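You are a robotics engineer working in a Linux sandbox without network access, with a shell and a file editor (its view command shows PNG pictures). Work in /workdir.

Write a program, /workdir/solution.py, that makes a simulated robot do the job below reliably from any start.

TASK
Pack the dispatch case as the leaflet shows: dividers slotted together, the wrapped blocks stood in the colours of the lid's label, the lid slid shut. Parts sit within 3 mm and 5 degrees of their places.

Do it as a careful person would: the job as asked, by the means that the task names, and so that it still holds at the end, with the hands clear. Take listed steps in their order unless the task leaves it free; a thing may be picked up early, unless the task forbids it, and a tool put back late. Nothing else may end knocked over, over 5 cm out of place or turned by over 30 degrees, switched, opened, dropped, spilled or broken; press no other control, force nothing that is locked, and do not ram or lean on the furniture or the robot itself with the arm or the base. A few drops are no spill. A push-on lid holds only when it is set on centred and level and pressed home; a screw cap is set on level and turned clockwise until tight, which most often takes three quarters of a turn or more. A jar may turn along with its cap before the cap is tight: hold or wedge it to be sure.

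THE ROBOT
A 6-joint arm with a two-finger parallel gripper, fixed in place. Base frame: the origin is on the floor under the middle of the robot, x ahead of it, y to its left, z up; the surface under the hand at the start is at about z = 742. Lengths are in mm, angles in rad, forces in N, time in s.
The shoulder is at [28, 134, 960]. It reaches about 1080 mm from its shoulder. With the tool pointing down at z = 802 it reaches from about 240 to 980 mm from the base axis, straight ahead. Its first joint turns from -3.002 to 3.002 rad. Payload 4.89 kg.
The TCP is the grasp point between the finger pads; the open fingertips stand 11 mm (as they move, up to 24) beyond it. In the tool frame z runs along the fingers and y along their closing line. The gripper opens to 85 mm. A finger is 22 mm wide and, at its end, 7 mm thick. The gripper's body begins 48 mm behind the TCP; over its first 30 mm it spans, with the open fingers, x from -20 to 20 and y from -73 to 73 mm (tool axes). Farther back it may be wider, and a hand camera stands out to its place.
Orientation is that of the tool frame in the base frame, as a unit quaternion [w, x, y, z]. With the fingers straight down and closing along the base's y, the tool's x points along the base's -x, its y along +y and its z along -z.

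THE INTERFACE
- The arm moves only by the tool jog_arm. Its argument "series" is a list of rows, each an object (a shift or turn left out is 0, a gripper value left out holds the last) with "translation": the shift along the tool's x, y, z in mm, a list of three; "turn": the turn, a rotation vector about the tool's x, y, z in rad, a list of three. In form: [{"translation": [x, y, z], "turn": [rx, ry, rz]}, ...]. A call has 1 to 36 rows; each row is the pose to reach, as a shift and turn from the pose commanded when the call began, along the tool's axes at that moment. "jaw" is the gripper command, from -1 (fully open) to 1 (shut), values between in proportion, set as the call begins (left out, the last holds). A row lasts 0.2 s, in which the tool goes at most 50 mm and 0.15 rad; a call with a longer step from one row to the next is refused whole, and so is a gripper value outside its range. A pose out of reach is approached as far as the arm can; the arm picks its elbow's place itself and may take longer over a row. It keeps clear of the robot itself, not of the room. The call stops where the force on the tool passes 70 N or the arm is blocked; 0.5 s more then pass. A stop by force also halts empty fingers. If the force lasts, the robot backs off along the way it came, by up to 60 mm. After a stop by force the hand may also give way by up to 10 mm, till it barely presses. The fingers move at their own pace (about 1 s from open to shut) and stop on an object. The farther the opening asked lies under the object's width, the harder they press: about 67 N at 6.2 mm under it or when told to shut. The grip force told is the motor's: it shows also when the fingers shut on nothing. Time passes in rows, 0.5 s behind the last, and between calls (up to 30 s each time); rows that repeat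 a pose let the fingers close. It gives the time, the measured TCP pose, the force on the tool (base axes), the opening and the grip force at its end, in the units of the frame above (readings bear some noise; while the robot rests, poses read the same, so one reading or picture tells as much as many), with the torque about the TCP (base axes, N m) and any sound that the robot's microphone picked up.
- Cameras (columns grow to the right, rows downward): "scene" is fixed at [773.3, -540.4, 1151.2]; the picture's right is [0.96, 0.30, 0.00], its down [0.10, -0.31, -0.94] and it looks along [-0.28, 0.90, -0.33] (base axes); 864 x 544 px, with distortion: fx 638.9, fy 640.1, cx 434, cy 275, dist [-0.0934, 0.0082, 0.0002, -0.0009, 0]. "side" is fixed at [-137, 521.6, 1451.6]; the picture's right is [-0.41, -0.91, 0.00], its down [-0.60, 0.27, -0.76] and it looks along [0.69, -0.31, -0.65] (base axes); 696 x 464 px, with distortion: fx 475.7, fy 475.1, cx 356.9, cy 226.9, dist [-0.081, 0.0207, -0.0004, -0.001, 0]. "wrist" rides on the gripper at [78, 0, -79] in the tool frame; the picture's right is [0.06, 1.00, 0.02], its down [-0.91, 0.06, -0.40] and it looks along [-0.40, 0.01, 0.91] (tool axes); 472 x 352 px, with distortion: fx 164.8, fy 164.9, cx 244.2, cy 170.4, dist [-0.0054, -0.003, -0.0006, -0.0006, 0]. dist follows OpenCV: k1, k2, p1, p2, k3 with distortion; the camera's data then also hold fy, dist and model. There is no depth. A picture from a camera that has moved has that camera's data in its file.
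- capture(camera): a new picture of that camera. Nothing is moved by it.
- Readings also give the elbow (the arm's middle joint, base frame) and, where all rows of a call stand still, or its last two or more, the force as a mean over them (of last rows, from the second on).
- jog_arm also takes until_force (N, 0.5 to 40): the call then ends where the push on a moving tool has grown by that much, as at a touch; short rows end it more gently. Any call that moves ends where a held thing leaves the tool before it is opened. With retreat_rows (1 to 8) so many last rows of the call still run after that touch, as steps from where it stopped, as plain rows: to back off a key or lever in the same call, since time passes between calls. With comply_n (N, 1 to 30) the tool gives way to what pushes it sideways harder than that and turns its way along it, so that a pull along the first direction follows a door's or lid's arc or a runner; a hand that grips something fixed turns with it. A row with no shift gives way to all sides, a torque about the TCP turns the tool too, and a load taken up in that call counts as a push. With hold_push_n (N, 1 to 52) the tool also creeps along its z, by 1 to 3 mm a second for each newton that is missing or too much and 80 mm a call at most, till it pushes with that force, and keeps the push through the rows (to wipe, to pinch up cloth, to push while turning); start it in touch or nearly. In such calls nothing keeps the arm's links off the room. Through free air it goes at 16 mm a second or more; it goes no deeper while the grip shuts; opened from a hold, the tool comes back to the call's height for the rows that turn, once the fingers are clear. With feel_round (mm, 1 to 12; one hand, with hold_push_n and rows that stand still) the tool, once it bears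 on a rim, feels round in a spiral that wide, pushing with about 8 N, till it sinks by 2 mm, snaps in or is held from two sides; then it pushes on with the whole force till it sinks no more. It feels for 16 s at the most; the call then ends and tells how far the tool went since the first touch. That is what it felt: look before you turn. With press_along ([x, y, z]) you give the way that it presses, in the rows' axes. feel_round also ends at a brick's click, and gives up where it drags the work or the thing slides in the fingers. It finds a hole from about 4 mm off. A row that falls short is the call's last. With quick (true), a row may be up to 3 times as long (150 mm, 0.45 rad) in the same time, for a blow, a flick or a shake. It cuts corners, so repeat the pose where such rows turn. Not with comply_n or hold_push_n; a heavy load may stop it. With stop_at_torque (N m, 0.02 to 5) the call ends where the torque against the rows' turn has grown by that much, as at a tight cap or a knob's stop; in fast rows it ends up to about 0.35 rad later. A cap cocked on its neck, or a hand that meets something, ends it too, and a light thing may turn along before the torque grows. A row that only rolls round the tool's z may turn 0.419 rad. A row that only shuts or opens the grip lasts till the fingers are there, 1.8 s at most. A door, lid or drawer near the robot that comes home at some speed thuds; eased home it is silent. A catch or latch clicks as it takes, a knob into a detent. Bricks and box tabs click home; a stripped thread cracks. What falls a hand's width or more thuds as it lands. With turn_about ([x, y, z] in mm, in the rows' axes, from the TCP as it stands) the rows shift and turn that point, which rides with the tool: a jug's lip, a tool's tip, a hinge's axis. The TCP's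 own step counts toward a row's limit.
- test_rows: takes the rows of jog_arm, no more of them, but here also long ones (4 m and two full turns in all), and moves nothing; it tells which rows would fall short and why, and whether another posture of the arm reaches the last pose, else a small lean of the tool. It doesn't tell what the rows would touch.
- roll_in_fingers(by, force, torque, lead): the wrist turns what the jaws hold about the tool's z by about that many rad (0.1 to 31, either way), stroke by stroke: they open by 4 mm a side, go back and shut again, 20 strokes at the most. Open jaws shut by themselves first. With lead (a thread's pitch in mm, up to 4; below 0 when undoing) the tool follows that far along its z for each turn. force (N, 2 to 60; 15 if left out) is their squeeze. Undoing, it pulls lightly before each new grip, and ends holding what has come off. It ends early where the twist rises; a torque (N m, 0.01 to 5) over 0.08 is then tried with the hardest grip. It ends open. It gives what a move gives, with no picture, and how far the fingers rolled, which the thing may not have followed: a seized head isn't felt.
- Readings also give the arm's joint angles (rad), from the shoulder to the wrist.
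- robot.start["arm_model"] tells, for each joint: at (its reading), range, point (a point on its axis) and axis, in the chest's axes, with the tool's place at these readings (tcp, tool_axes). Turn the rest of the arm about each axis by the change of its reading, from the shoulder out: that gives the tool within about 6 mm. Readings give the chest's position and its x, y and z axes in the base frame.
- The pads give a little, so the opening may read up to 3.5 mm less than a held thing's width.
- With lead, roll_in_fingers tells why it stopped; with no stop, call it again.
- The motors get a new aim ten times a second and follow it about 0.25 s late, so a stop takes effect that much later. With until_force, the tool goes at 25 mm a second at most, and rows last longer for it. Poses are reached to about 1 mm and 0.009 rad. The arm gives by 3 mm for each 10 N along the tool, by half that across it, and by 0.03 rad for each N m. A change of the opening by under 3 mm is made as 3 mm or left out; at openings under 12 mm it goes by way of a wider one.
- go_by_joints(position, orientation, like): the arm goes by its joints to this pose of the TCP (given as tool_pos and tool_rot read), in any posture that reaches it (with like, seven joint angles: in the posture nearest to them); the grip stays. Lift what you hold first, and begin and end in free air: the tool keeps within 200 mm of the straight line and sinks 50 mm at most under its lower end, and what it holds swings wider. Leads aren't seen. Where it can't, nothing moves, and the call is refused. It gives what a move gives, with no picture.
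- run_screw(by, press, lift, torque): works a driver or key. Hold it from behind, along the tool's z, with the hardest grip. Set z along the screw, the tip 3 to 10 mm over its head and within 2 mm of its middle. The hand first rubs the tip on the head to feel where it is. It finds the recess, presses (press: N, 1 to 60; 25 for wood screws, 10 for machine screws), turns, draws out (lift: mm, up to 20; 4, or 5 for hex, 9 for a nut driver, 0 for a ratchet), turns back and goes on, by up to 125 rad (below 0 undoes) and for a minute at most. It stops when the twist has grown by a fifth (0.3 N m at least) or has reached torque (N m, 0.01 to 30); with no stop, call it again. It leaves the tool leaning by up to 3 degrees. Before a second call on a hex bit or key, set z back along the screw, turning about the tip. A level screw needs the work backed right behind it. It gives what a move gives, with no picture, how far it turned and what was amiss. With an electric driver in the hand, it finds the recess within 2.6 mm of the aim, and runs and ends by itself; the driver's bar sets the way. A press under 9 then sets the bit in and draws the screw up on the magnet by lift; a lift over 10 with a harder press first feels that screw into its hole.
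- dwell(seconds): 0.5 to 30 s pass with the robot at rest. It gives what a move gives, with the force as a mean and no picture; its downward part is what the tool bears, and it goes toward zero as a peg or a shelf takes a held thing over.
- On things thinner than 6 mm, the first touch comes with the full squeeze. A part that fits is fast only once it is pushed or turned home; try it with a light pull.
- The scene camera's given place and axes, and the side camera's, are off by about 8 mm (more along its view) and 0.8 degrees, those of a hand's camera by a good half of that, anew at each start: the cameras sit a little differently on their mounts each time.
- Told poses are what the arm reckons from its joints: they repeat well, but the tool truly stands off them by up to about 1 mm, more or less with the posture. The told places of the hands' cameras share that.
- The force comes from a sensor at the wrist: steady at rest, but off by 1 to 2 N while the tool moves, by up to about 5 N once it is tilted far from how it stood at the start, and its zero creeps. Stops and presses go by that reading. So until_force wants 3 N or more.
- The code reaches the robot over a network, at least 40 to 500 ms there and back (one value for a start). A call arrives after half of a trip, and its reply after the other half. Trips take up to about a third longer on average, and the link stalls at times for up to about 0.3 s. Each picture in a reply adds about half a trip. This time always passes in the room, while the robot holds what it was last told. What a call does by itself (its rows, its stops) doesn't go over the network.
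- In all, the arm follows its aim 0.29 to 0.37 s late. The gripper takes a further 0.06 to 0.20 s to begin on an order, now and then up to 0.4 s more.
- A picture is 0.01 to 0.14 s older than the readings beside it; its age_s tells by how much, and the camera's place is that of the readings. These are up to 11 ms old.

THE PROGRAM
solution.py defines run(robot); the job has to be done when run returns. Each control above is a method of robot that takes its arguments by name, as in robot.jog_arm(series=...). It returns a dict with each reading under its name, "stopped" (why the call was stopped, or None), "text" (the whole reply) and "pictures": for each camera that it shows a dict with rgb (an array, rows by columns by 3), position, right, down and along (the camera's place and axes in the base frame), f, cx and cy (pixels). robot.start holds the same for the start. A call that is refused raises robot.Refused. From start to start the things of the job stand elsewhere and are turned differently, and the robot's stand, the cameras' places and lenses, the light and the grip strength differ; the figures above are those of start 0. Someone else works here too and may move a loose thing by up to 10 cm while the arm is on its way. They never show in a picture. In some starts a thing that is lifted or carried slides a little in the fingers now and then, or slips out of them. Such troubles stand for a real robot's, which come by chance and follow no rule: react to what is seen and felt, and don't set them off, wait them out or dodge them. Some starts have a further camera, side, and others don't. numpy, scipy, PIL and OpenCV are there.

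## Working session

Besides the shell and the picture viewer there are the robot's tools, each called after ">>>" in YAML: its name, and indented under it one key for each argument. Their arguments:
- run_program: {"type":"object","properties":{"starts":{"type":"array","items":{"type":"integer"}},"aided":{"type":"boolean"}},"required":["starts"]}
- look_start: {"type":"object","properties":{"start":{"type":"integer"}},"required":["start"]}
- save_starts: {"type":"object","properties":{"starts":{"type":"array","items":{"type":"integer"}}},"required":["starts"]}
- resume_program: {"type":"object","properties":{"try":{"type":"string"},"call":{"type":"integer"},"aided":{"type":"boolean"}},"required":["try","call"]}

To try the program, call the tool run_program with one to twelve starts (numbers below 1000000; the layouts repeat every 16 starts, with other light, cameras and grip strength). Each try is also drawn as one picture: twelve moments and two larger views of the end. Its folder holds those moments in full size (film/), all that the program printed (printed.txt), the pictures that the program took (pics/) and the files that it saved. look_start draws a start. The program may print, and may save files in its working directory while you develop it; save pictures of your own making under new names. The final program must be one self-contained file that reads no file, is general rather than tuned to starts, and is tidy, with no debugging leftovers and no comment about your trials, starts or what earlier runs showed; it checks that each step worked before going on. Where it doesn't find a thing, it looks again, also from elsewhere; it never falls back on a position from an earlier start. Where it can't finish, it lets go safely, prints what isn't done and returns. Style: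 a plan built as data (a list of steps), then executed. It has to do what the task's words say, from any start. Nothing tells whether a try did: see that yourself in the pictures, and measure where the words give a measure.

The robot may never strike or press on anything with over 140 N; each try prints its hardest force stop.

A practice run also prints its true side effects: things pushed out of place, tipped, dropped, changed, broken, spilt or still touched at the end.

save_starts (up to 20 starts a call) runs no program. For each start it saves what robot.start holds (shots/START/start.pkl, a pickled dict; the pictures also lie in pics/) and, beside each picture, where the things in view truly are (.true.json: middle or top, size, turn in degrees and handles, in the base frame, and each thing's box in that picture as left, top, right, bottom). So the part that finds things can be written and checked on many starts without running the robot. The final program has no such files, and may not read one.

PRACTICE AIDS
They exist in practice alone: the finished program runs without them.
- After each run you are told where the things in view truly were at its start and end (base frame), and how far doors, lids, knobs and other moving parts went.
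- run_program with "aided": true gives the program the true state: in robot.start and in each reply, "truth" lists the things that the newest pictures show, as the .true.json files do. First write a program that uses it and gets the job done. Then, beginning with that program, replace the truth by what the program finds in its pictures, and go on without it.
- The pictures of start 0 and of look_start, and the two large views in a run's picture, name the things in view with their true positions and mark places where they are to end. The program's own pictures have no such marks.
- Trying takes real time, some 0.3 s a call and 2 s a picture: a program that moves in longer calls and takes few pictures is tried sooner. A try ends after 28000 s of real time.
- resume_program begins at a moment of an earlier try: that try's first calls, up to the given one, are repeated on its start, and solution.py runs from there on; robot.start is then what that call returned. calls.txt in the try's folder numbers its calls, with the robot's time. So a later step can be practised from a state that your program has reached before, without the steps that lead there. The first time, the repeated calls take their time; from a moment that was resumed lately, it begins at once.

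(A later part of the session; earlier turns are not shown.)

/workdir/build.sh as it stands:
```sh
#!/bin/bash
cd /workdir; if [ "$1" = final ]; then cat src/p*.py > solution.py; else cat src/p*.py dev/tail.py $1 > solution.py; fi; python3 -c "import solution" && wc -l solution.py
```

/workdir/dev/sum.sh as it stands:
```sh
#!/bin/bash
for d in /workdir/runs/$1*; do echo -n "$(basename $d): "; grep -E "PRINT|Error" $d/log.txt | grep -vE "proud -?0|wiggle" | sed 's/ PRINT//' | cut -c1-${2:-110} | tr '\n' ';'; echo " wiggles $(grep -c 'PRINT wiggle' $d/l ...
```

```bash
cd /workdir && ./build.sh && grep -n "def fit_leaflet\|def places\|glare" src/*.py | head
```

```text
1690 solution.py
src/p3_vision.py:284:def colour_at(points, views, palette, glare=0):
src/p3_vision.py:287:    Up to `glare` percent of the points may look paler than they are.
src/p3_vision.py:292:    tone = np.array([np.percentile(red, 50 - glare / 2), np.percentile(red - blue, 50 + glare / 2)])
src/p4_bench.py:148:    def fit_leaflet(foot, views, shifts, scales):
src/p5_skills.py:179:    def places(self, model):
```

>>> run_program:
  starts: [35,6,8,12]
  aided: true

```text
start 35: the program ran to its end; ended at 1781 s after 939 calls; force stops 0; side effects: none; picture: runs/023_start35/film.png
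truly, at the start (base frame, mm): dispatch case middle [339.0, 756.0, 788.0], turned 22.0 degrees; long divider middle [135.0, 749.0, 767.0], turned -4.0 degrees; long divider middle [128.0, 642.0, 767.0], turned -4.0 degrees; short divider middle [137.0, 785.0, 767.0], turned -4.0 degrees; short divider middle [123.0, 679.0, 767.0], turned -4.0 degrees; short divider middle [133.0, 713.0, 767.0], turned -4.0 degrees; copper wrapped block middle [722.0, 542.0, 776.0], turned 81.0 degrees; silver wrapped block middle [481.0, 841.0, 776.0], turned -128.0 degrees; dark wrapped block middle [461.0, 544.0, 776.0], turned 86.0 degrees; silver wrapped block middle [521.0, 611.0, 776.0], turned 176.0 degrees; dark wrapped block middle [645.0, 631.0, 776.0], turned -26.0 degrees; copper wrapped block middle [597.0, 663.0, 776.0], turned 153.0 degrees; copper wrapped block middle [603.0, 517.0, 776.0], turned -172.0 degrees; dark wrapped block middle [741.0, 744.0, 776.0], turned 139.0 degrees; silver wrapped block middle [594.0, 593.0, 776.0], turned 53.0 degrees; dark wrapped block middle [579.0, 754.0, 776.0], turned -160.0 degrees
truly, at the end (base frame, mm): dispatch case middle [340.0, 755.0, 788.0], turned 22.0 degrees; long divider middle [347.0, 738.0, 771.0], turned 22.0 degrees; long divider middle [333.0, 772.0, 771.0], turned 22.0 degrees; short divider middle [306.0, 742.0, 771.0], turned 112.0 degrees; short divider middle [340.0, 755.0, 771.0], turned 112.0 degrees; short divider middle [373.0, 769.0, 771.0], turned 112.0 degrees; copper wrapped block middle [324.0, 748.0, 784.0], turned 113.0 degrees; silver wrapped block middle [370.0, 729.0, 784.0], turned -68.0 degrees; dark wrapped block middle [292.0, 734.0, 784.0], turned 21.0 degrees; silver wrapped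 block middle [376.0, 810.0, 784.0], turned -158.0 degrees; dark wrapped block middle [342.0, 796.0, 784.0], turned 23.0 degrees; copper wrapped block middle [276.0, 769.0, 784.0], turned 112.0 degrees; copper wrapped block middle [357.0, 762.0, 784.0], turned 113.0 degrees; dark wrapped block middle [337.0, 716.0, 784.0], turned -158.0 degrees; silver wrapped block middle [310.0, 782.0, 784.0], turned 112.0 degrees; dark wrapped block middle [390.0, 775.0, 784.0], turned -158.0 degrees
[939]Not done: slide the lid shut cpu 242

start 6: the program ran to its end; ended at 648 s after 296 calls; force stops 0; side effects: case short is still touched; picture: runs/023_start6/film.png
truly, at the start (base frame, mm): dispatch case middle [277.0, 640.0, 787.0], turned 101.0 degrees; long divider middle [0.0, 510.0, 767.0], turned 1.0 degrees; long divider middle [-1.0, 578.0, 767.0], turned -179.0 degrees; short divider middle [-2.0, 612.0, 767.0], turned 1.0 degrees; short divider middle [-1.0, 544.0, 767.0], turned 1.0 degrees; short divider middle [-2.0, 646.0, 767.0], turned -179.0 degrees; copper wrapped block middle [501.0, 424.0, 775.0], turned 103.0 degrees; silver wrapped block middle [156.0, 555.0, 775.0], turned 23.0 degrees; dark wrapped block middle [576.0, 600.0, 775.0], turned 39.0 degrees; silver wrapped block middle [549.0, 723.0, 775.0], turned -103.0 degrees; dark wrapped block middle [425.0, 399.0, 775.0], turned -25.0 degrees; copper wrapped block middle [353.0, 526.0, 775.0], turned 116.0 degrees; copper wrapped block middle [437.0, 485.0, 775.0], turned 142.0 degrees; dark wrapped block middle [512.0, 490.0, 775.0], turned -128.0 degrees; silver wrapped block middle [84.0, 608.0, 775.0], turned 138.0 degrees; dark wrapped block middle [455.0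, 573.0, 775.0], turned 159.0 degrees
truly, at the end (base frame, mm): dispatch case middle [288.0, 643.0, 787.0], turned 101.0 degrees; long divider middle [272.0, 639.0, 771.0], turned 101.0 degrees; long divider middle [305.0, 646.0, 771.0], turned -79.0 degrees; short divider middle [289.0, 643.0, 771.0], turned 11.0 degrees; short divider middle [129.0, 705.0, 785.0], turned 90.0 degrees; short divider middle [295.0, 609.0, 771.0], turned -169.0 degrees; copper wrapped block middle [501.0, 424.0, 775.0], turned 103.0 degrees; silver wrapped block middle [156.0, 555.0, 775.0], turned 23.0 degrees; dark wrapped block middle [576.0, 600.0, 775.0], turned 39.0 degrees; silver wrapped block middle [549.0, 723.0, 775.0], turned -103.0 degrees; dark wrapped block middle [425.0, 399.0, 775.0], turned -25.0 degrees; copper wrapped block middle [353.0, 526.0, 775.0], turned 116.0 degrees; copper wrapped block middle [437.0, 485.0, 775.0], turned 142.0 degrees; dark wrapped block middle [512.0, 490.0, 775.0], turned -128.0 degrees; silver wrapped block middle [84.0, 608.0, 775.0], turned 138.0 degrees; dark wrapped block middle [455.0, 573.0, 775.0], turned 159.0 degrees
[296]Not done: slot in short divider 3; stand block 1 of row 1; stand block 2 of row 1; stand block 3 of row 1; sta cpu 122

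start 8: the program ran to its end; ended at 673 s after 236 calls; force stops 0; side effects: none; picture: runs/023_start8/film.png
truly, at the start (base frame, mm): dispatch case middle [575.0, 199.0, 776.0], turned -79.0 degrees; long divider middle [577.0, 419.0, 756.0], turned -88.0 degrees; long divider middle [613.0, 420.0, 756.0], turned -88.0 degrees; short divider middle [469.0, 415.0, 756.0], turned -88.0 degrees; short divider middle [505.0, 416.0, 756.0], turned -88.0 degrees; short divider middle [541.0, 418.0, 756.0], turned -88.0 degrees; copper wrapped block middle [556.0, -70.0, 765.0], turned 5.0 degrees; silver wrapped block middle [602.0, 23.0, 765.0], turned -61.0 degrees; dark wrapped block middle [652.0, 53.0, 765.0], turned 88.0 degrees; silver wrapped block middle [505.0, -88.0, 765.0], turned -123.0 degrees; dark wrapped block middle [444.0, 1.0, 765.0], turned -84.0 degrees; copper wrapped block middle [461.0, 47.0, 765.0], turned -2.0 degrees; copper wrapped block middle [696.0, -78.0, 765.0], turned 142.0 degrees; dark wrapped block middle [533.0, 23.0, 765.0], turned -87.0 degrees; silver wrapped block middle [408.0, -60.0, 765.0], turned -39.0 degrees; dark wrapped block middle [392.0, -204.0, 765.0], turned -35.0 degrees
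truly, at the end (base frame, mm): dispatch case middle [575.0, 199.0, 776.0], turned -79.0 degrees; long divider middle [569.0, 314.0, 752.0], turned -167.0 degrees; long divider middle [592.0, 203.0, 760.0], turned 102.0 degrees; short divider middle [469.0, 415.0, 756.0], turned -88.0 degrees; short divider middle [505.0, 416.0, 756.0], turned -88.0 degrees; short divider middle [541.0, 418.0, 756.0], turned -88.0 degrees; copper wrapped block middle [556.0, -70.0, 765.0], turned 5.0 degrees; silver wrapped block middle [602.0, 23.0, 765.0], turned -61.0 degrees; dark wrapped block middle [652.0, 53.0, 765.0], turned 88.0 degrees; silver wrapped block middle [505.0, -88.0, 765.0], turned -123.0 degrees; dark wrapped block middle [444.0, 1.0, 765.0], turned -84.0 degrees; copper wrapped block middle [461.0, 47.0, 765.0], turned -2.0 degrees; copper wrapped block middle [696.0, -78.0, 765.0], turned 142.0 degrees; dark wrapped block middle [533.0, 23.0, 765.0], turned -87.0 degrees; silver wrapped block middle [408.0, -60.0, 765.0], turned -39.0 degrees; dark wrapped block middle [392.0, -204.0, 765.0], turned -35.0 degrees
[236]Not done: slot in long divider 2; slot in short divider 1; slot in short divider 2; slot in short divider 3; s cpu 191

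start 12: the program ran to its end; ended at 1843 s after 900 calls; force stops 0; side effects: none; picture: runs/023_start12/film.png
truly, at the start (base frame, mm): dispatch case middle [552.0, 420.0, 773.0], turned -31.0 degrees; long divider middle [356.0, 533.0, 753.0], turned -39.0 degrees; long divider middle [378.0, 559.0, 753.0], turned -39.0 degrees; short divider middle [291.0, 453.0, 753.0], turned -39.0 degrees; short divider middle [312.0, 480.0, 753.0], turned -39.0 degrees; short divider middle [334.0, 506.0, 753.0], turned -39.0 degrees; copper wrapped block middle [746.0, 178.0, 762.0], turned 143.0 degrees; silver wrapped block middle [651.0, 145.0, 762.0], turned -100.0 degrees; dark wrapped block middle [597.0, 69.0, 762.0], turned 39.0 degrees; silver wrapped block middle [570.0, 174.0, 762.0], turned 21.0 degrees; dark wrapped block middle [522.0, 258.0, 762.0], turned -7.0 degrees; copper wrapped block middle [706.0, 350.0, 762.0], turned 171.0 degrees; copper wrapped block middle [481.0, 202.0, 762.0], turned 168.0 degrees; dark wrapped block middle [823.0, 352.0, 762.0], turned -84.0 degrees; silver wrapped block middle [668.0, 80.0, 762.0], turned 62.0 degrees; dark wrapped block middle [472.0, 341.0, 762.0], turned 138.0 degrees
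truly, at the end (base frame, mm): dispatch case middle [616.0, 442.0, 773.0], turned -31.0 degrees; long divider middle [608.0, 427.0, 757.0], turned -31.0 degrees; long divider middle [625.0, 457.0, 757.0], turned -31.0 degrees; short divider middle [587.0, 460.0, 757.0], turned 59.0 degrees; short divider middle [617.0, 442.0, 757.0], turned 59.0 degrees; short divider middle [645.0, 424.0, 757.0], turned 59.0 degrees; copper wrapped block middle [632.0, 433.0, 770.0], turned -121.0 degrees; silver wrapped block middle [554.0, 440.0, 770.0], turned -31.0 degrees; dark wrapped block middle [572.0, 468.0, 770.0], turned -31.0 degrees; silver wrapped block middle [678.0, 445.0, 770.0], turned 59.0 degrees; dark wrapped block middle [648.0, 462.0, 770.0], turned 57.0 degrees; copper wrapped block middle [590.0, 498.0, 770.0], turned -121.0 degrees; copper wrapped block middle [481.0, 202.0, 762.0], turned 168.0 degrees; dark wrapped block middle [601.0, 450.0, 770.0], turned -32.0 degrees; silver wrapped block middle [668.0, 80.0, 762.0], turned 62.0 degrees; dark wrapped block middle [662.0, 416.0, 770.0], turned 59.0 degrees
[900]Not done: stand block 2 of row 3; stand block 3 of row 3; stand block 4 of row 3; slide the lid shut cpu 206
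```

```bash
cd /workdir; ls; ls dev; dev/sum.sh 023 220
```

```text
build.sh
dev
old
pics
runs
shots
solution.py
src
start0
a.png
b.png
base.py
blk.sh
c.png
cal.pkl
cam.py
col.pkl
col.py
col2.py
colplot.py
ed.py
evalu.py
leaf.png
lg.sh
lib.py
m_scene0.png
m_scene1.png
m_scene2.png
m_scene3.png
m_side0.png
m_side1.png
m_side2.png
m_side3.png
m_wrist0.png
m_wrist1.png
m_wrist2.png
m_wrist3.png
meas.py
mkresume.py
mont.py
show.py
stats.py
sum.sh
t1.py
t10.py
t11.py
t12.py
t13.py
t14.py
t2.py
t3.py
t4.py
t5.py
t6.py
t7.py
t8.py
t9.py
tail.py
x1.py
023_start12: [34] find the parts and read the label: the case is not where it was;[133] slot in short divider 2: the fingers didn't close on the part;[470] stand block 4 of row 2: no such part is to be seen;[524] stand block 4 of row 2: no such part is to be seen;[646] stand block 2 of row 3: no such part is to be seen;[696] stand block 2 of row 3: no such part is to be seen;[747] stand block 2 of row 3: no such part is to be seen;[798] stand block 2 of row 3: no such part is to be seen;[848] stand block 2 of row 3: no such part is to be seen;[899] stand block 2 of row 3: no such part is to be seen;[900] Not done: stand block 2 of row 3; stand block 3 of row 3; stand block 4 of row 3; slide the lid shut; wiggles 0
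023_start35: [759] slide the lid shut: there is no room for the lid;[795] slide the lid shut: there is no room for the lid;[831] slide the lid shut: there is no room for the lid;[867] slide the lid shut: there is no room for the lid;[903] slide the lid shut: there is no room for the lid;[939] slide the lid shut: there is no room for the lid;[939] Not done: slide the lid shut; wiggles 1
023_start6: [157] slot in short divider 3: the divider doesn't go in;[199] slot in short divider 3: the divider doesn't go in;[222] slot in short divider 3: the part met something on the way down;[245] slot in short divider 3: the part met something on the way down;[268] slot in short divider 3: the part met something on the way down;[291] slot in short divider 3: the part met something on the way down;[296] Not done: slot in short divider 3; stand block 1 of row 1; stand block 2 of row 1; stand block 3 of row 1; stand block 4 of row 1; stand block 1 of row 2; stand block 2 of row 2; stand block 3 of row 2; stand block; wiggles 16
023_start8: [67] slot in long divider 2: the part has slipped out of the fingers;[122] slot in long divider 2: the arm was stopped on its way;[181] slot in long divider 2: the hand can't get at the part;[200] slot in long divider 2: the hand can't get at the part;[218] slot in long divider 2: the hand can't get at the part;[236] slot in long divider 2: the hand can't get at the part;[236] Not done: slot in long divider 2; slot in short divider 1; slot in short divider 2; slot in short divider 3; stand block 1 of row 1; stand block 2 of row 1; stand block 3 of row 1; stand block 4 of row 1; stand blo; wiggles 0
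```

```bash
cd /workdir; cat src/p1_arm.py src/p2_shapes.py
```

```text
"""Pack the dispatch case: slot the dividers in, stand the blocks as the lid's label shows, slide the lid shut.

Lengths are in mm, angles in rad, forces in N. A pose is a 4 x 4 matrix in the base frame.
"""
from contextlib import suppress
from dataclasses import dataclass, replace
from functools import lru_cache
from itertools import combinations, groupby, product

import cv2
import numpy as np
from scipy.ndimage import map_coordinates
from scipy.spatial.transform import Rotation

PI = np.pi
UP = np.array([0.0, 0.0, 1.0])


class Trouble(Exception):
    """A step did not go as it should; it may be tried again."""


# ---------------------------------------------------------------- poses

def wrap(angle, period=2 * PI):
    return (angle + period / 2) % period - period / 2


def unit(angle):
    return np.array([np.cos(angle), np.sin(angle)])


def shift(x=0.0, y=0.0, z=0.0):
    pose = np.eye(4)
    pose[:3, 3] = x, y, z
    return pose


def turn(x=0.0, y=0.0, z=0.0):
    pose = np.eye(4)
    pose[:3, :3] = cv2.Rodrigues(np.array([x, y, z], float))[0]
    return pose


def inv(pose):
    out = np.eye(4)
    out[:3, :3] = pose[:3, :3].T
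    out[:3, 3] = -pose[:3, :3].T @ pose[:3, 3]
    return out


def apply(pose, points):
    return np.asarray(points) @ pose[:3, :3].T + pose[:3, 3]


def rotvec(pose):
    return Rotation.from_matrix(pose[:3, :3]).as_rotvec()


def yaw_of(pose):
    """The heading of a pose's x axis, taken from its y axis so that a lean about y doesn't matter."""
    return np.arctan2(-pose[0, 1], pose[1, 1])


def up_axis(pose):
    """The one of a pose's own six axis directions that points most upward."""
    return np.sign(pose[2, :3]) * (np.arange(3) == np.abs(pose[2, :3]).argmax())


def pointing_down(x, y, z, yaw, lean=0.0):
    """A tool pose with the hand camera towards `yaw`; `lean` swings the fingers away from the camera's side."""
    return shift(x, y, z) @ turn(z=yaw) @ turn(x=PI) @ turn(y=-lean)


# ---------------------------------------------------------------- the arm

UPPER_ARM, FOREARM, WRIST_ASIDE, WRIST_LINK, HAND_LENGTH = 425.0, 392.0, 134.0, 100.0, 242.0
ROLL_LIMIT = 2.9
FULL_OPENING, FINGER_HALF = 85.0, 11.0
LEAST_SHIFT, LEAST_TURN = 1.0, np.radians(0.5)


def fingertip(opening):
    """How far the fingertips stand beyond the TCP: they swing on links of 57.5 mm."""
    return np.sqrt(57.5 ** 2 - (opening / 2 - 5.7) ** 2) - 33.0


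class Arm:
    """Moves the tool to poses in the base frame and keeps the latest readings."""

    def __init__(self, robot):
        self.robot = robot
        start = robot.start
        self.shoulder = np.add(start["chest position"], start["arm_model"]["point"][0])
        self.read(start)
        self.aim = self.pose.copy()

    def read(self, reply):
        w, x, y, z = reply["tool_rot"]
        self.pose = shift(*reply["tool_pos"])
        self.pose[:3, :3] = Rotation.from_quat([x, y, z, w]).as_matrix()
        self.opening, self.squeeze = reply["opening"], reply["gripper_force"]
        self.force = np.array(reply.get("mean force", reply["ft_force"]), float)
        self.torque = np.array(reply["torque"], float)

    def bearing(self, point):
        return np.arctan2(point[1] - self.shoulder[1], point[0] - self.shoulder[0])

    def wrist(self, pose):
        """Where the three wrist joints lie at a tool pose, from the hand inward."""
        last = pose[:3, 3] - HAND_LENGTH * pose[:3, 2]
        x, y, _ = last - self.shoulder
        pan = np.arctan2(y, x) - np.arcsin(min(1.0, WRIST_ASIDE / np.hypot(x, y)))
        aside = np.array([-np.sin(pan), np.cos(pan), 0.0])
        link = np.cross(pose[:3, 2], aside)
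        middle = last - WRIST_LINK * link / np.linalg.norm(link)
        return np.array([last, middle, middle - WRIST_ASIDE * aside])

    def posture(self, pose):
        """For a tool pose: the last joint's angle, and the reach that the arm has to spare."""
        last, middle, first = self.wrist(pose)
        x, z, link = pose[:3, 0], pose[:3, 2], last - middle
        return np.arctan2(x @ np.cross(link, z), -x @ link), UPPER_ARM + FOREARM - np.linalg.norm(first - self.shoulder)

    def reaches(self, *poses):
        return all(abs(roll) < ROLL_LIMIT and spare > 5 for roll, spare in map(self.posture, poses))

    def nearer(self, pose, by):
        return shift(*-by * unit(self.bearing(pose[:3, 3]))) @ pose

    def within_reach(self, pose, spare=5):
        """The pose, drawn towards the shoulder as far as is needed to leave that much reach to spare."""
        for _ in range(150):
            if self.posture(pose)[1] < spare:
                pose = self.nearer(pose, 5)
        return pose

    def path(self, start, goal, step=45.0):
        """Poses `step` mm apart on the straight way to the goal, rolling the way round that the last joint allows."""
        axis = np.cross(start[:3, 2], goal[:3, 2])
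        swing = axis / np.sinc(np.arctan2(np.linalg.norm(axis), start[:3, 2] @ goal[:3, 2]) / PI)
        twist = yaw_of(inv(turn(*swing) @ start) @ goal)
        before, untwisted, after = (self.posture(pose)[0] for pose in (start, goal @ turn(z=-twist), goal))
        about = after - before - wrap(untwisted - before)
        twist = about + wrap(twist - about)
        way = goal[:3, 3] - start[:3, 3]
        count = int(max(np.linalg.norm(way) / step, np.linalg.norm([twist, *swing]) / 0.145) - 1e-6) + 1
        poses = []
        for part in np.arange(1, count + 1) / count:
            pose = turn(*swing * part) @ start @ turn(z=twist * part)
            pose[:3, 3] = start[:3, 3] + way * part
            poses.append(pose)
        return poses

    def follow(self, poses, **options):
        """Goes through the poses, one row each. False if the arm stopped or fell short."""
        for first in range(0, len(poses), 36):
            part = poses[first:first + 36]
            steps = [inv(self.aim) @ pose for pose in part]
            rows = [{"translation": s[:3, 3].tolist(), "turn": rotvec(s).tolist()} for s in steps]
            try:
                reply = self.robot.jog_arm(series=rows, **options)
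            except self.robot.Refused as refusal:
                raise Trouble(f"the arm refused a move: {refusal}") from refusal
            self.read(reply)
            if reply["stopped"] or "out of reach" in reply["text"]:
                self.aim = self.pose.copy()
                return False
            self.aim = part[-1]
        return True

    def move(self, goal, step=45.0, rest=0, **options):
        """Goes straight to the goal by `step` mm a row and stands there for `rest` rows."""
        return self.follow(self.path(self.aim, goal, step) + [goal] * rest, **options)

    def move_by(self, way, **options):
        return self.move(shift(*way) @ self.aim, **options)

    def correct(self, error, **options):
        """Makes up for an error, given in the tool's frame, in whole steps of the arm. Returns the steps made."""
        shifts, turns = np.fix(error[:3, 3] / LEAST_SHIFT + 0.4 * np.sign(error[:3, 3])), rotvec(error) / LEAST_TURN
        turns = np.fix(turns + 0.4 * np.sign(turns))
        steps = np.abs([shifts, turns]).max()
        if steps and not self.move(self.aim @ shift(*shifts * LEAST_SHIFT) @ turn(*turns * LEAST_TURN), **options):
            raise Trouble("the hand met something")
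        return steps

    def jaws(self, opening):
        self.follow([self.aim], jaw=jaw_command(opening))

    def mean_squeeze(self):
        return np.mean([self.robot.dwell(seconds=0.5)["gripper_force"] for _ in range(3)] + [self.squeeze])


def jaw_command(opening):
    return float(np.clip(1 - 2 * opening / FULL_OPENING, -1, 1))


# ---------------------------------------------------------------- the parts
# Nominal sizes; all parts share one scale, which is measured. A part's origin is under its middle.
# The case's x axis points to the end where the lid enters; its green stripe is on the -y side.

PITCH, BOARD = 35.0, 6.0
CASE_X, CASE_Y, WALL = 77.5, 60.0, 10.5
FLOOR, SILL, LIP, RIM = 8.0, 68.8, 76.3, 81.3
GROOVE_HALF, GROOVE_DEPTH = 3.6, 4.8
DIVIDER_HALF = {"long": 70.7, "short": 53.2}
DIVIDER_TOP = 33.0
NOTCHES = {"long": (-1, 0, 1), "short": (-0.5, 0.5)}
NOTCH_HALF, CHAMFER = 3.2, 2.0
BLOCK_SIDE, BLOCK_TOP, BLOCK_BEVEL = 25.0, 58.0, 0.5
LID_X, LID_Y = 71.8, 52.9
LABEL_PITCH, LABEL_CELL = np.array([33.0, 29.15]), np.array([11.87, 10.98])
KNOB_WIDTH, KNOB_TOP = 20.0, 28.0
COLUMNS, ROWS = (-1.5, -0.5, 0.5, 1.5), (1, 0, -1)
COUNTS = {"long": 2, "short": 3, "block": 12}
LEAFLET_HALF, LEAFLET_BACK, LEAFLET_TOP = 220.0, 150.0, 295.0


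class Shape:
    """Points along a part's edges, each with its edge's direction, and the boxes that make up its bulk."""

    def __init__(self, edges, boxes, top):
        points, directions = [], []
        for a, b in np.array(edges, float):
            length = np.linalg.norm(b - a)
            count = max(1, int((length - 1.5) / 2.5))
            along = (np.arange(count) - (count - 1) / 2) * 2.5
            points.append((a + b) / 2 + np.outer(along, (b - a) / length))
            directions.append(np.tile((b - a) / length, (count, 1)))
        self.points, self.directions = np.vstack(points), np.vstack(directions)
        self.boxes = np.sort(np.array(boxes, float), axis=1)
        self.top = top


def rectangle(x0, x1, y0, y1, z):
    corners = [(x0, y0, z), (x1, y0, z), (x1, y1, z), (x0, y1, z)]
    return [(corners[k - 1], corners[k]) for k in range(4)]


def uprights(x, y, z0, z1):
    return [((a, b, z0), (a, b, z1)) for a in (-x, x) for b in (-y, y)]


def block_shape():
    x, foot, top = BLOCK_SIDE / 2 - BLOCK_BEVEL, BLOCK_BEVEL, BLOCK_TOP - BLOCK_BEVEL
    edges = rectangle(-x, x, -x, x, top) + rectangle(-x, x, -x, x, foot) + uprights(x, x, foot, top)
    return Shape(edges, [((-x, -x, foot), (x, x, top))], top)


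def grooved_line(half, across, grooves):
    """The inner edge of a wall seen from above, as points (along the wall, across it)."""
    deep = across + np.sign(across) * GROOVE_DEPTH
    line = [(-half, across)]
    for a, b in ((g * PITCH - GROOVE_HALF, g * PITCH + GROOVE_HALF) for g in grooves):
        line += [(a, across), (a, deep), (b, deep), (b, across)]
    return line + [(half, across)]


def case_shape():
    x, y = CASE_X - WALL, CASE_Y - WALL
    lines = [[(b, a, z) for a, b in grooved_line(y, side * x, (-0.5, 0.5))] for side, z in ((-1, RIM), (1, SILL))]
    lines += [[(CASE_X, -y, SILL), (CASE_X, y, SILL)], [(-CASE_X, -CASE_Y, RIM), (-CASE_X, CASE_Y, RIM)]]
    boxes = [((-CASE_X, -CASE_Y, 0), (-x, CASE_Y, RIM)), ((x, -CASE_Y, 0), (CASE_X, CASE_Y, SILL)),
             ((-CASE_X, -CASE_Y, 0), (CASE_X, CASE_Y, FLOOR))]
    for side in (-1, 1):
        line = grooved_line(x, side * y, (-1, 0, 1))[:-1]
        line += [(CASE_X, side * y), (CASE_X, side * CASE_Y), (-CASE_X, side * CASE_Y)]
        lines.append([(a, b, RIM) for a, b in line])
        boxes.append(((-CASE_X, side * y, 0), (CASE_X, side * CASE_Y, RIM)))
    edges = [pair for line in lines for pair in zip(line, line[1:])]
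    return Shape(edges + uprights(CASE_X, CASE_Y, 0, RIM), boxes, RIM)


def divider_shape(kind):
    """A standing divider, without its foot, which the rack may hide. The long ones have their notches up."""
    x, y, top = DIVIDER_HALF[kind], BOARD / 2, DIVIDER_TOP
    if kind == "long":
        ends = [-x] + [g * PITCH + side * (NOTCH_HALF + CHAMFER) for g in NOTCHES[kind] for side in (-1, 1)] + [x]
        edges = uprights(x, y, CHAMFER, top)
    else:
        ends, edges = [CHAMFER / 2 - x, x - CHAMFER / 2], uprights(x, y, 0, top - CHAMFER)
    edges += [edge for a, b in zip(ends[::2], ends[1::2]) for edge in rectangle(a, b, -y, y, top)]
    return Shape(edges, [((-x, -y, 0), (x, y, top))], top)


def fallen_divider_shape(kind):
    """A divider with the whole outline of both its faces."""
    x, y, top = DIVIDER_HALF[kind], BOARD / 2, DIVIDER_TOP
    notch = [(NOTCH_HALF, top / 2), (NOTCH_HALF, top - CHAMFER), (NOTCH_HALF + CHAMFER, top)]
    outline = [(x, top), (x, CHAMFER), (x - CHAMFER, 0), (CHAMFER - x, 0), (-x, CHAMFER), (-x, top)]
    outline += [(g * PITCH + side * a, z) for g in NOTCHES[kind] for side in (-1, 1) for a, z in notch[::side]]
    faces = [[(a, side * y, z if kind == "long" else top - z) for a, z in outline] for side in (-1, 1)]
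    return Shape([(face[k - 1], face[k]) for face in faces for k in range(len(face))], [((-x, -y, 0), (x, y, top))], top)


def lid_shape():
    (px, py), (cx, cy), r = LABEL_PITCH, LABEL_CELL, KNOB_WIDTH / 2 + 2
    edges = rectangle(-LID_X, LID_X, -LID_Y, LID_Y, BOARD) + rectangle(-2 * px, 2 * px, -1.5 * py, 1.5 * py, BOARD)
    for i, j in product(COLUMNS, ROWS):
        edges += rectangle(i * px - cx, i * px + cx, j * py - cy, j * py + cy, BOARD)
    return Shape(edges, [((-LID_X, -LID_Y, 0), (LID_X, LID_Y, BOARD)), ((-r, -r, 0), (r, r, KNOB_TOP))], BOARD)


def leaflet_shape():
    x, y, z = LEAFLET_HALF, LEAFLET_BACK, LEAFLET_TOP
    edges = [((-x, 0, 0), (x, 0, 0)), ((-x, 0, 0), (-x, y, z)), ((x, 0, 0), (x, y, z))]
    return Shape(edges, [((-x, y * k / 20, 0), (x, y + 20, z * (k + 1) / 20)) for k in range(22)], 0.0)


SHAPES = {"case": case_shape(), "lid": lid_shape(), "block": block_shape(), "leaflet": leaflet_shape(),
          **{kind: divider_shape(kind) for kind in NOTCHES}}
FALLEN_SHAPES = {**SHAPES, **{kind: fallen_divider_shape(kind) for kind in NOTCHES}}


@dataclass(eq=False)
class Thing:
    kind: str
    pose: np.ndarray
    scale: float = 1.0
    score: float = 0.0
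    colour: str = ""
    fallen: bool = False

    @property
    def shape(self):
        return (FALLEN_SHAPES if self.fallen else SHAPES)[self.kind]

    @property
    def middle(self):
        """The pose of the thing's middle in its own frame."""
        return shift(*self.shape.boxes[0].mean(0) * self.scale)

    @property
    def xy(self):
        return self.pose[:2, 3]

    def at(self, x=0.0, y=0.0, z=0.0):
        """The pose of a point of the thing, given in nominal sizes."""
        return self.pose @ shift(x * self.scale, y * self.scale, z * self.scale)

    def points(self, nominal):
        return apply(self.pose, np.asarray(nominal, float) * self.scale)

    def outline(self):
        return self.points(self.shape.points[::2])

    def twins(self):
        """The thing in all the poses in which it looks the same."""
        turns = [turn(z=yaw) for yaw in np.arange(0, 2 * PI, PI / 2 if self.kind == "block" else PI)]
        if self.kind == "block":
            turns += [self.middle @ turn(x=PI) @ inv(self.middle) @ yawed for yawed in turns]
        return [self.nudged(motion) for motion in turns]

    def resting(self, up):
        """The thing set down over the origin, with its own axis `up` pointing up."""
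        low, high = self.shape.boxes[0] * self.scale
        height = np.abs(up) @ (high - low) / 2 + low[2]
        pose = shift(z=height) @ turn(*np.cross(up, UP) * PI / 2) @ inv(self.middle)
        return replace(self, pose=pose, fallen=not up[2])

    def may_be(self, other):
        single = self.kind in ("case", "lid", "leaflet")
        apart = np.linalg.norm((self.pose @ self.middle - other.pose @ other.middle)[:3, 3])
        return (self.kind, self.fallen) == (other.kind, other.fallen) and (single or apart < 24)

    def moved(self, motion):
        return replace(self, pose=motion @ self.pose)

    def nudged(self, motion):
        return replace(self, pose=self.pose @ motion)

    def distances(self, points):
        """How far the points are from the thing; below 0 inside it."""
        local, boxes = apply(inv(self.pose), points), self.shape.boxes[:, :, None] * self.scale
        out = np.maximum(boxes[:, 0] - local, local - boxes[:, 1])
        return (np.linalg.norm(np.maximum(out, 0), axis=2) + np.minimum(out.max(2), 0)).min(0)

    def hides(self, eye, points, margin=-0.3):
        """Which of the points the thing covers, seen from `eye`."""
        eye, points = (apply(inv(self.pose), p) / self.scale for p in (eye, points))
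        boxes = self.shape.boxes + np.array([[-margin], [margin]])
        hits = (boxes[:, :, None] - eye) / (points - eye + 1e-9)
        enter, leave = hits.min(1).max(2), hits.max(1).min(2)
        return ((enter < leave) & (enter < 1) & (leave > 0)).any(0)
```

```bash
cd /workdir; cat src/p3_vision.py
```

```text
# ---------------------------------------------------------------- pictures

def hand_hulls(opening):
    """The hand as convex solids in the tool frame, each given by its corners."""
    half, tip = opening / 2, fingertip(opening)
    sections = [[(11, half, tip), (11, half + 7, tip), (8, half + 14, tip - 8), (11, half, tip - 46),
                 (8, half + 15, tip - 46)],
                [(14, half, tip - 40), (14, half + 35, tip - 46), (14, 72, -62), (14, 75, -85), (20, 4, -85),
                 (20, half, tip - 60)],
                [(20, 0, -48), (20, 20, -48), (38, 0, -85), (38, 45, -85)]]
    return [np.array([(a * x, b * y, z) for x, y, z in section for a in (-1, 1)])
            for section in sections for b in (-1, 1)]


@lru_cache
def hand_points(opening):
    """Points all over the hand, its camera and the wrist, in the tool frame."""
    boxes = [((20, 100), (-25, 25), (-115, -70)), ((-62, -30), (-25, 25), (-120, -73)), ((-45, 45), (-45, 45), (-300, -120))]
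    hulls = hand_hulls(opening) + [np.array(list(product(*box))) for box in boxes]
    lines = [np.linspace(a, b, 5) for hull in hulls for a, b in combinations(hull, 2)]
    return np.unique(np.vstack(lines).round(1), axis=0)


def told_pose(picture):
    pose = shift(*picture["position"])
    pose[:3, :3] = Rotation.from_matrix(np.array([picture["right"], picture["down"], picture["along"]]).T).as_matrix()
    return pose


class View:
    """A picture of the hand camera. `bracket` is its told pose on the tool; `mount`, shared by all views, corrects it."""

    def __init__(self, picture, bracket, mount, opening):
        self.told, self.mount = told_pose(picture), mount
        self.tool = self.told @ inv(bracket)
        self.focal = np.array([picture["f"], picture.get("fy", picture["f"])])
        self.centre = np.array([picture["cx"], picture["cy"]])
        self.dist = np.array(picture.get("dist", np.zeros(5)), float)
        self.rgb = np.asarray(picture["rgb"], np.float32)
        self.covers, self.ground = [], np.zeros(3)
        hand = np.zeros(self.rgb.shape[:2], np.uint8)
        for hull in hand_hulls(opening):
            local = apply(inv(self.pose) @ self.tool, hull)
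            corners = local[:, :2] / np.maximum(local[:, 2:], 3.0) * self.focal + self.centre
            cv2.fillConvexPoly(hand, cv2.convexHull(corners.round().astype(np.int32)), 1)
        self.free = cv2.dilate(hand, np.ones((7, 7), np.uint8)) == 0
        self.free[:3] = self.free[-3:] = self.free[:, :3] = self.free[:, -3:] = False

    @property
    def pose(self):
        return self.told @ self.mount

    def pixels(self, local):
        """Where points given in the camera's frame fall in the picture."""
        depth = np.maximum(local[..., 2], np.hypot(local[..., 0], local[..., 1]) / 2.6 + 1e-6)
        x, y = local[..., 0] / depth, local[..., 1] / depth
        k1, k2, p1, p2, k3 = self.dist
        r2 = x * x + y * y
        radial = 1 + r2 * (k1 + r2 * (k2 + r2 * k3))
        u = x * radial + 2 * p1 * x * y + p2 * (r2 + 2 * x * x)
        v = y * radial + 2 * p2 * x * y + p1 * (r2 + 2 * y * y)
        return np.stack([u, v], -1) * self.focal + self.centre

    def shows(self, local):
        """Pixels of points in the camera's frame, and which of them are in the picture and clear of the hand."""
        uv = self.pixels(local)
        rows, columns = self.free.shape
        seen = self.free[np.clip(uv[..., 1] + 0.5, 0, rows - 1).astype(int),
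                         np.clip(uv[..., 0] + 0.5, 0, columns - 1).astype(int)]
        return uv, seen & (np.hypot(local[..., 0], local[..., 1]) < 1.7 * local[..., 2])

    def colours(self, points):
        """The colours at points in the base frame (an array of rows by columns), and which points are seen."""
        uv, seen = self.shows(apply(inv(self.pose), points))
        return cv2.remap(self.rgb, uv.astype(np.float32), None, cv2.INTER_LINEAR, None, cv2.BORDER_REPLICATE), seen

    def tones(self, points):
        """Like `colours`, but as logarithms and against the colour of the bench top."""
        colours, seen = self.colours(points)
        return np.log(colours + 10) - self.ground, seen

    def balance(self, ground, z):
        """Takes the commonest colour near `ground` for that of the bench top: the exposure varies."""
        self.ground = ground
        tones, seen = self.tones(plane_grid(self.pose[:2, 3], 300, z, 6))
        tones, mode = np.vstack([tones[seen], np.zeros((20, 3))]), np.zeros(3)
        for _ in range(8):
            off = tones - mode
            weights = np.exp(-0.5 * ((off - 0.7 * off.mean(1, keepdims=True)) ** 2).sum(1) / 0.06 ** 2)
            mode = weights @ tones / weights.sum()
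        self.ground = ground + mode

    def smooth(self, uv):
        return np.stack([map_coordinates(self.rgb[..., c], [uv[..., 1], uv[..., 0]], order=3, prefilter=False,
                                         mode="nearest") for c in range(3)], -1)

    def edges_near(self, uv, normals, reach):
        """For each pixel the offset along its normal to the likeliest edge within reach, and that edge's contrast."""
        steps = np.arange(-reach - 1, reach + 1.01, 0.5)
        at, aside = uv[:, None] + normals[:, None] * steps[:, None], normals[:, None, ::-1] * (0.5, -0.5)
        left, right = self.smooth(at + aside), self.smooth(at - aside)
        profile = (left + right) / 2
        slope = np.linalg.norm(profile[:, 2:] - profile[:, :-2], axis=2)
        before, here, after = slope[:, :-2], slope[:, 1:-1], slope[:, 2:]
        offsets = steps[2:-2] + 0.25 * (after - before) / np.maximum(2 * here - before - after, 1e-6)
        askew = np.linalg.norm(left - right, axis=2)[:, 2:-2]
        contrast = np.sqrt(np.maximum(0, here ** 2 - 4 * askew ** 2)) / (1.5 + 0.025 * profile[:, 2:-2].mean(2))
        contrast *= (here >= before) & (here > after)
        best = (contrast / (contrast + 3) * np.exp(-0.5 * (steps[2:-2] / reach) ** 2)).argmax(1)
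        rows = np.arange(len(uv))
        return np.clip(offsets[rows, best], -reach, reach), contrast[rows, best]


# ---------------------------------------------------------------- fitting shapes to pictures

class Match:
    """The edges found in one view near those that a thing would show."""

    def __init__(self, view, thing, camera, reach):
        points = thing.points(thing.shape.points)
        local = apply(inv(camera), points)
        uv, seen = view.shows(local)
        along = view.pixels(local + thing.shape.directions @ (inv(camera) @ thing.pose)[:3, :3].T) - uv
        length = np.linalg.norm(along, axis=1)
        seen &= ~thing.hides(camera[:3, 3], points) & (length > 0.1)
        for cover in view.covers:
            if not cover.may_be(thing):
                seen &= ~cover.hides(camera[:3, 3], points, 2.0)
        self.view, self.nominal = view, thing.shape.points[seen]
        self.normals = along[seen, ::-1] * (1, -1) / length[seen, None]
        self.offsets, contrast = view.edges_near(uv[seen], self.normals, reach)
        self.found = uv[seen] + self.normals * self.offsets[:, None]
        self.share = np.minimum(1.0, length[seen] / 0.6)
        self.weights = self.share * contrast ** 2 / (contrast ** 2 + 1)

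    def misses(self, thing, camera):
        uv = self.view.pixels(apply(inv(camera) @ thing.pose, self.nominal * thing.scale))
        return ((uv - self.found) * self.normals).sum(1)


def fit(views, arrange, spread, reaches):
    """Finds the parameters with which things best lie on the edges in the views.

    `arrange(x)` gives a (thing, camera pose) for each view; `spread` is how far each parameter may be from 0.
    Returns the parameters and the share of the things' edges that the views bear out.
    """
    spread = np.array(spread, float)
    x = np.zeros(len(spread))
    for reach in reaches:
        matches = [Match(view, *placed, reach) for view, placed in zip(views, arrange(x))]
        weights = np.concatenate([m.weights for m in matches])

        def misses(at):
            return np.concatenate([m.misses(*placed) for m, placed in zip(matches, arrange(at))])

        start = misses(x)
        slopes = np.array([(misses(x + d) - start) / 1e-3 for d in np.diag(spread) * 1e-3]).T
        change = np.zeros(len(x))
        for width in reach * np.array([1.0, 0.5, 0.3, 0.25, 0.25]):
            trust = 4 * weights / (1 + ((start + slopes @ change) / width) ** 2)
            normal = slopes.T @ (slopes * trust[:, None]) + np.eye(len(x))
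            change = -np.linalg.solve(normal, slopes.T @ (trust * start) + x / spread)
        x = x + change * spread
    borne = weights * np.exp(-0.5 * (misses(x) / 0.7) ** 2)
    return x, borne.sum() / (sum(m.share.sum() for m in matches) + 5)


def settle(thing, views, spread=(6, 6, 0, 0, 0, 0.15, 0), reaches=(4, 2.5, 1.5), pivot=np.eye(4)):
    """The thing, fitted to the views. `spread` frees its x, y, z, its turns about them at `pivot`, and its scale."""
    spread = np.array(spread, float)
    free = spread > 0

    def placed(x):
        d = np.zeros(7)
        d[free] = x
        pose = thing.pose @ pivot @ shift(*d[:3]) @ turn(*d[3:6]) @ inv(pivot)
        return replace(thing, pose=pose, scale=thing.scale + d[6])

    cameras = [view.pose for view in views]
    x, score = fit(views, lambda x: product([placed(x)], cameras), spread[free], reaches)
    return replace(placed(x), score=score)


def best_fit(guesses, views, *how):
    return max((settle(guess, views, *how) for guess in guesses), key=lambda thing: thing.score, default=None)


def calibrate(mount, sightings, reaches):
    """Fits the camera's mount, the bench's height, the scale and the things' places to (thing, view) pairs."""
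    things = list({id(thing): thing for thing, _ in sightings}.values())

    def mounted(x):
        return mount @ shift(*x[:3]) @ turn(*x[3:6])

    def placed(x):
        return [replace(thing, pose=thing.pose @ shift(a, b, x[6]) @ turn(z=c), scale=thing.scale + x[7])
                for thing, (a, b, c) in zip(things, x[8:].reshape(-1, 3))]

    def arrange(x):
        moved, correction = placed(x), mounted(x)
        return [(moved[things.index(thing)], view.told @ correction) for thing, view in sightings]

    spread = [4, 4, 4, 0.01, 0.01, 0.01, 10, 0.03] + [10, 10, 0.05] * len(things)
    x, score = fit([view for _, view in sightings], arrange, spread, reaches)
    for thing, moved in zip(things, placed(x)):
        thing.pose, thing.scale = moved.pose, moved.scale
    mount[:] = mounted(x)
    return score


def plane_grid(middle, radius, z, cell):
    ticks = np.arange(-int(radius / cell), int(radius / cell) + 1) * cell
    x, y = np.meshgrid(middle[0] + ticks, middle[1] + ticks)
    return np.dstack([x, y, np.full_like(x, z)])


def edge_field(views, grid, cover):
    """The edges that the views agree on in a level plane, as complex numbers of twice the edge normal's angle."""
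    total, count = np.zeros(grid.shape[:2], np.complex64), np.zeros(grid.shape[:2], np.float32)
    for view in views:
        colours, seen = view.colours(grid)
        if cover:
            seen &= ~cover.hides(view.pose[:3, 3], grid.reshape(-1, 3), 2.0).reshape(seen.shape)
        seen = cv2.erode(seen.astype(np.uint8), np.ones((3, 3), np.uint8))
        way = grid - view.pose[:3, 3]
        weight = seen * np.minimum(1.0, 300 ** 2 * np.abs(way[..., 2]) / np.linalg.norm(way, axis=2) ** 3)
        tones = cv2.GaussianBlur(np.log(colours + 30), (0, 0), 0.6)
        dx, dy = cv2.Scharr(tones, -1, 1, 0) / 32, cv2.Scharr(tones, -1, 0, 1) / 32
        energy = cv2.dilate((dx * dx + dy * dy).sum(2), np.ones((3, 3), np.uint8))
        total += weight * ((dx + 1j * dy) ** 2).sum(2) / (energy + 0.035 ** 2)
        count += weight
    return total / np.maximum(count + 0.1, 0.3)


def candidates(model, views, middle, radius, z, count, cell=2.0, period=PI, cover=None):
    """The places within `radius` of `middle` where the top face of the model, set down at height z, fits best."""
    points = model.points(model.shape.points)
    top = points[:, 2].max() if model.fallen else model.shape.top * model.scale
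    on_top = np.isclose(points[:, 2], top)
    points = points[on_top] @ (1, 1j, 0) / cell
    normals = -(model.shape.directions[on_top] @ model.pose[:3, :3].T @ (1, 1j, 0)) ** 2
    size = int(np.abs(points).max()) + 2
    grid = plane_grid(middle, radius + size * cell, z + top, cell)
    edges = edge_field(views, grid, cover)
    planes = [np.ascontiguousarray(part, np.float32) for part in (edges.real, edges.imag)]
    best, best_yaw = np.full(edges.shape, -1.0, np.float32), np.zeros(edges.shape)
    for yaw in np.linspace(0, period, int(period * size / 1.6), endpoint=False):
        at = points * np.exp(1j * yaw) + size * (1 + 1j)
        kernel = np.zeros((2 * size + 1,) * 2, complex)
        np.add.at(kernel, (at.imag.round().astype(int), at.real.round().astype(int)), normals * np.exp(2j * yaw))
        score = sum(cv2.filter2D(plane, -1, np.float32(part / len(points)), borderType=cv2.BORDER_CONSTANT)
                    for plane, part in zip(planes, (kernel.real, kernel.imag)))
        best_yaw[score > best] = yaw
        best = np.maximum(best, score)
    best[np.linalg.norm(grid[..., :2] - middle, axis=2) > radius] = -1
    found = []
    while len(found) < count and best.max() > 0.05:
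        at = np.unravel_index(best.argmax(), best.shape)
        found.append(replace(model.moved(shift(*grid[at][:2], z) @ turn(z=best_yaw[at])), score=float(best[at])))
        cv2.circle(best, (int(at[1]), int(at[0])), 7, -1, -1)
    return found


# ---------------------------------------------------------------- colours
# Each colour as its red and its red over blue, both against the bench top, and how far each may be off.

TONES = {
    "label": {"copper": (0.4, 1.15, 0.9, 0.9), "silver": (0.26, 0.0, 0.8, 0.5), "dark": (-0.45, 0.39, 0.7, 0.6)},
    "block": {"copper": (-0.38, 1.85, 0.7, 1.13), "silver": (-0.3, 0.04, 0.8, 0.45), "dark": (-1.02, 1.08, 0.7, 1.13)},
    "long": {"cream": (0.5, 0.3, 0.55, 0.4)},
    "short": {"brown": (-0.1, 0.52, 0.75, 0.35)},
    "leaflet": {"white": (0.5, 0.1, 0.42, 0.4)},
}
SWATCHES = {
    "block": list(product((-6, 0, 6), (-6, 0, 6), range(9, 55, 9))),
    "long": [(x, 0, 31.5) for x in (-60, -55, -50, -22, -17, -12, 12, 17, 22, 50, 55, 60)],
    "short": [(x, 0, 31.5) for x in range(-44, 45, 8)],
    "leaflet": [(x, 0.5 * z, z) for x in range(-180, 181, 20) for z in (6, 18)],
}
FACE_SWATCH = list(product((-44, -26, -9, 9, 26, 44), (0,), (8, 16, 25)))


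def colour_at(points, views, palette, glare=0):
    """The name of the colour that the views show at the points; empty if it is none of the palette.

    Up to `glare` percent of the points may look paler than they are.
    """
    red, _, blue = np.vstack([tones[seen] for tones, seen in (view.tones(points[None]) for view in views)]).T
    if not len(red):
        return ""
    tone = np.array([np.percentile(red, 50 - glare / 2), np.percentile(red - blue, 50 + glare / 2)])
    off = {name: np.linalg.norm((tone - known[:2]) / known[2:]) for name, known in palette.items()}
    return min(off, key=off.get) if min(off.values()) < 1 else ""


def colour_of(thing, views):
    swatch = FACE_SWATCH if thing.fallen and thing.kind in NOTCHES else SWATCHES[thing.kind]
    return colour_at(thing.points(swatch), views, TONES[thing.kind], 50 if thing.kind == "block" else 0)


def relief(views, grid):
    """How high whatever stands on each point of the bench may be, going by where the views show the bare top."""
    heights, standing = np.zeros(grid.shape[:2]), np.ones(grid.shape[:2], bool)
    for level in range(0, 150, 10):
        looks = bare = 0
        for view in views:
            tones, seen = view.tones(grid + level * UP)
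            shade = tones.mean(2)
            tint = np.linalg.norm(tones - shade[..., None], axis=2)
            looks, bare = looks + seen, bare + (seen & (tint < 0.09) & (-0.45 < shade) & (shade < 0.2))
        standing &= bare <= 0.25 * looks
        heights[standing] = level + 10
    return heights
```

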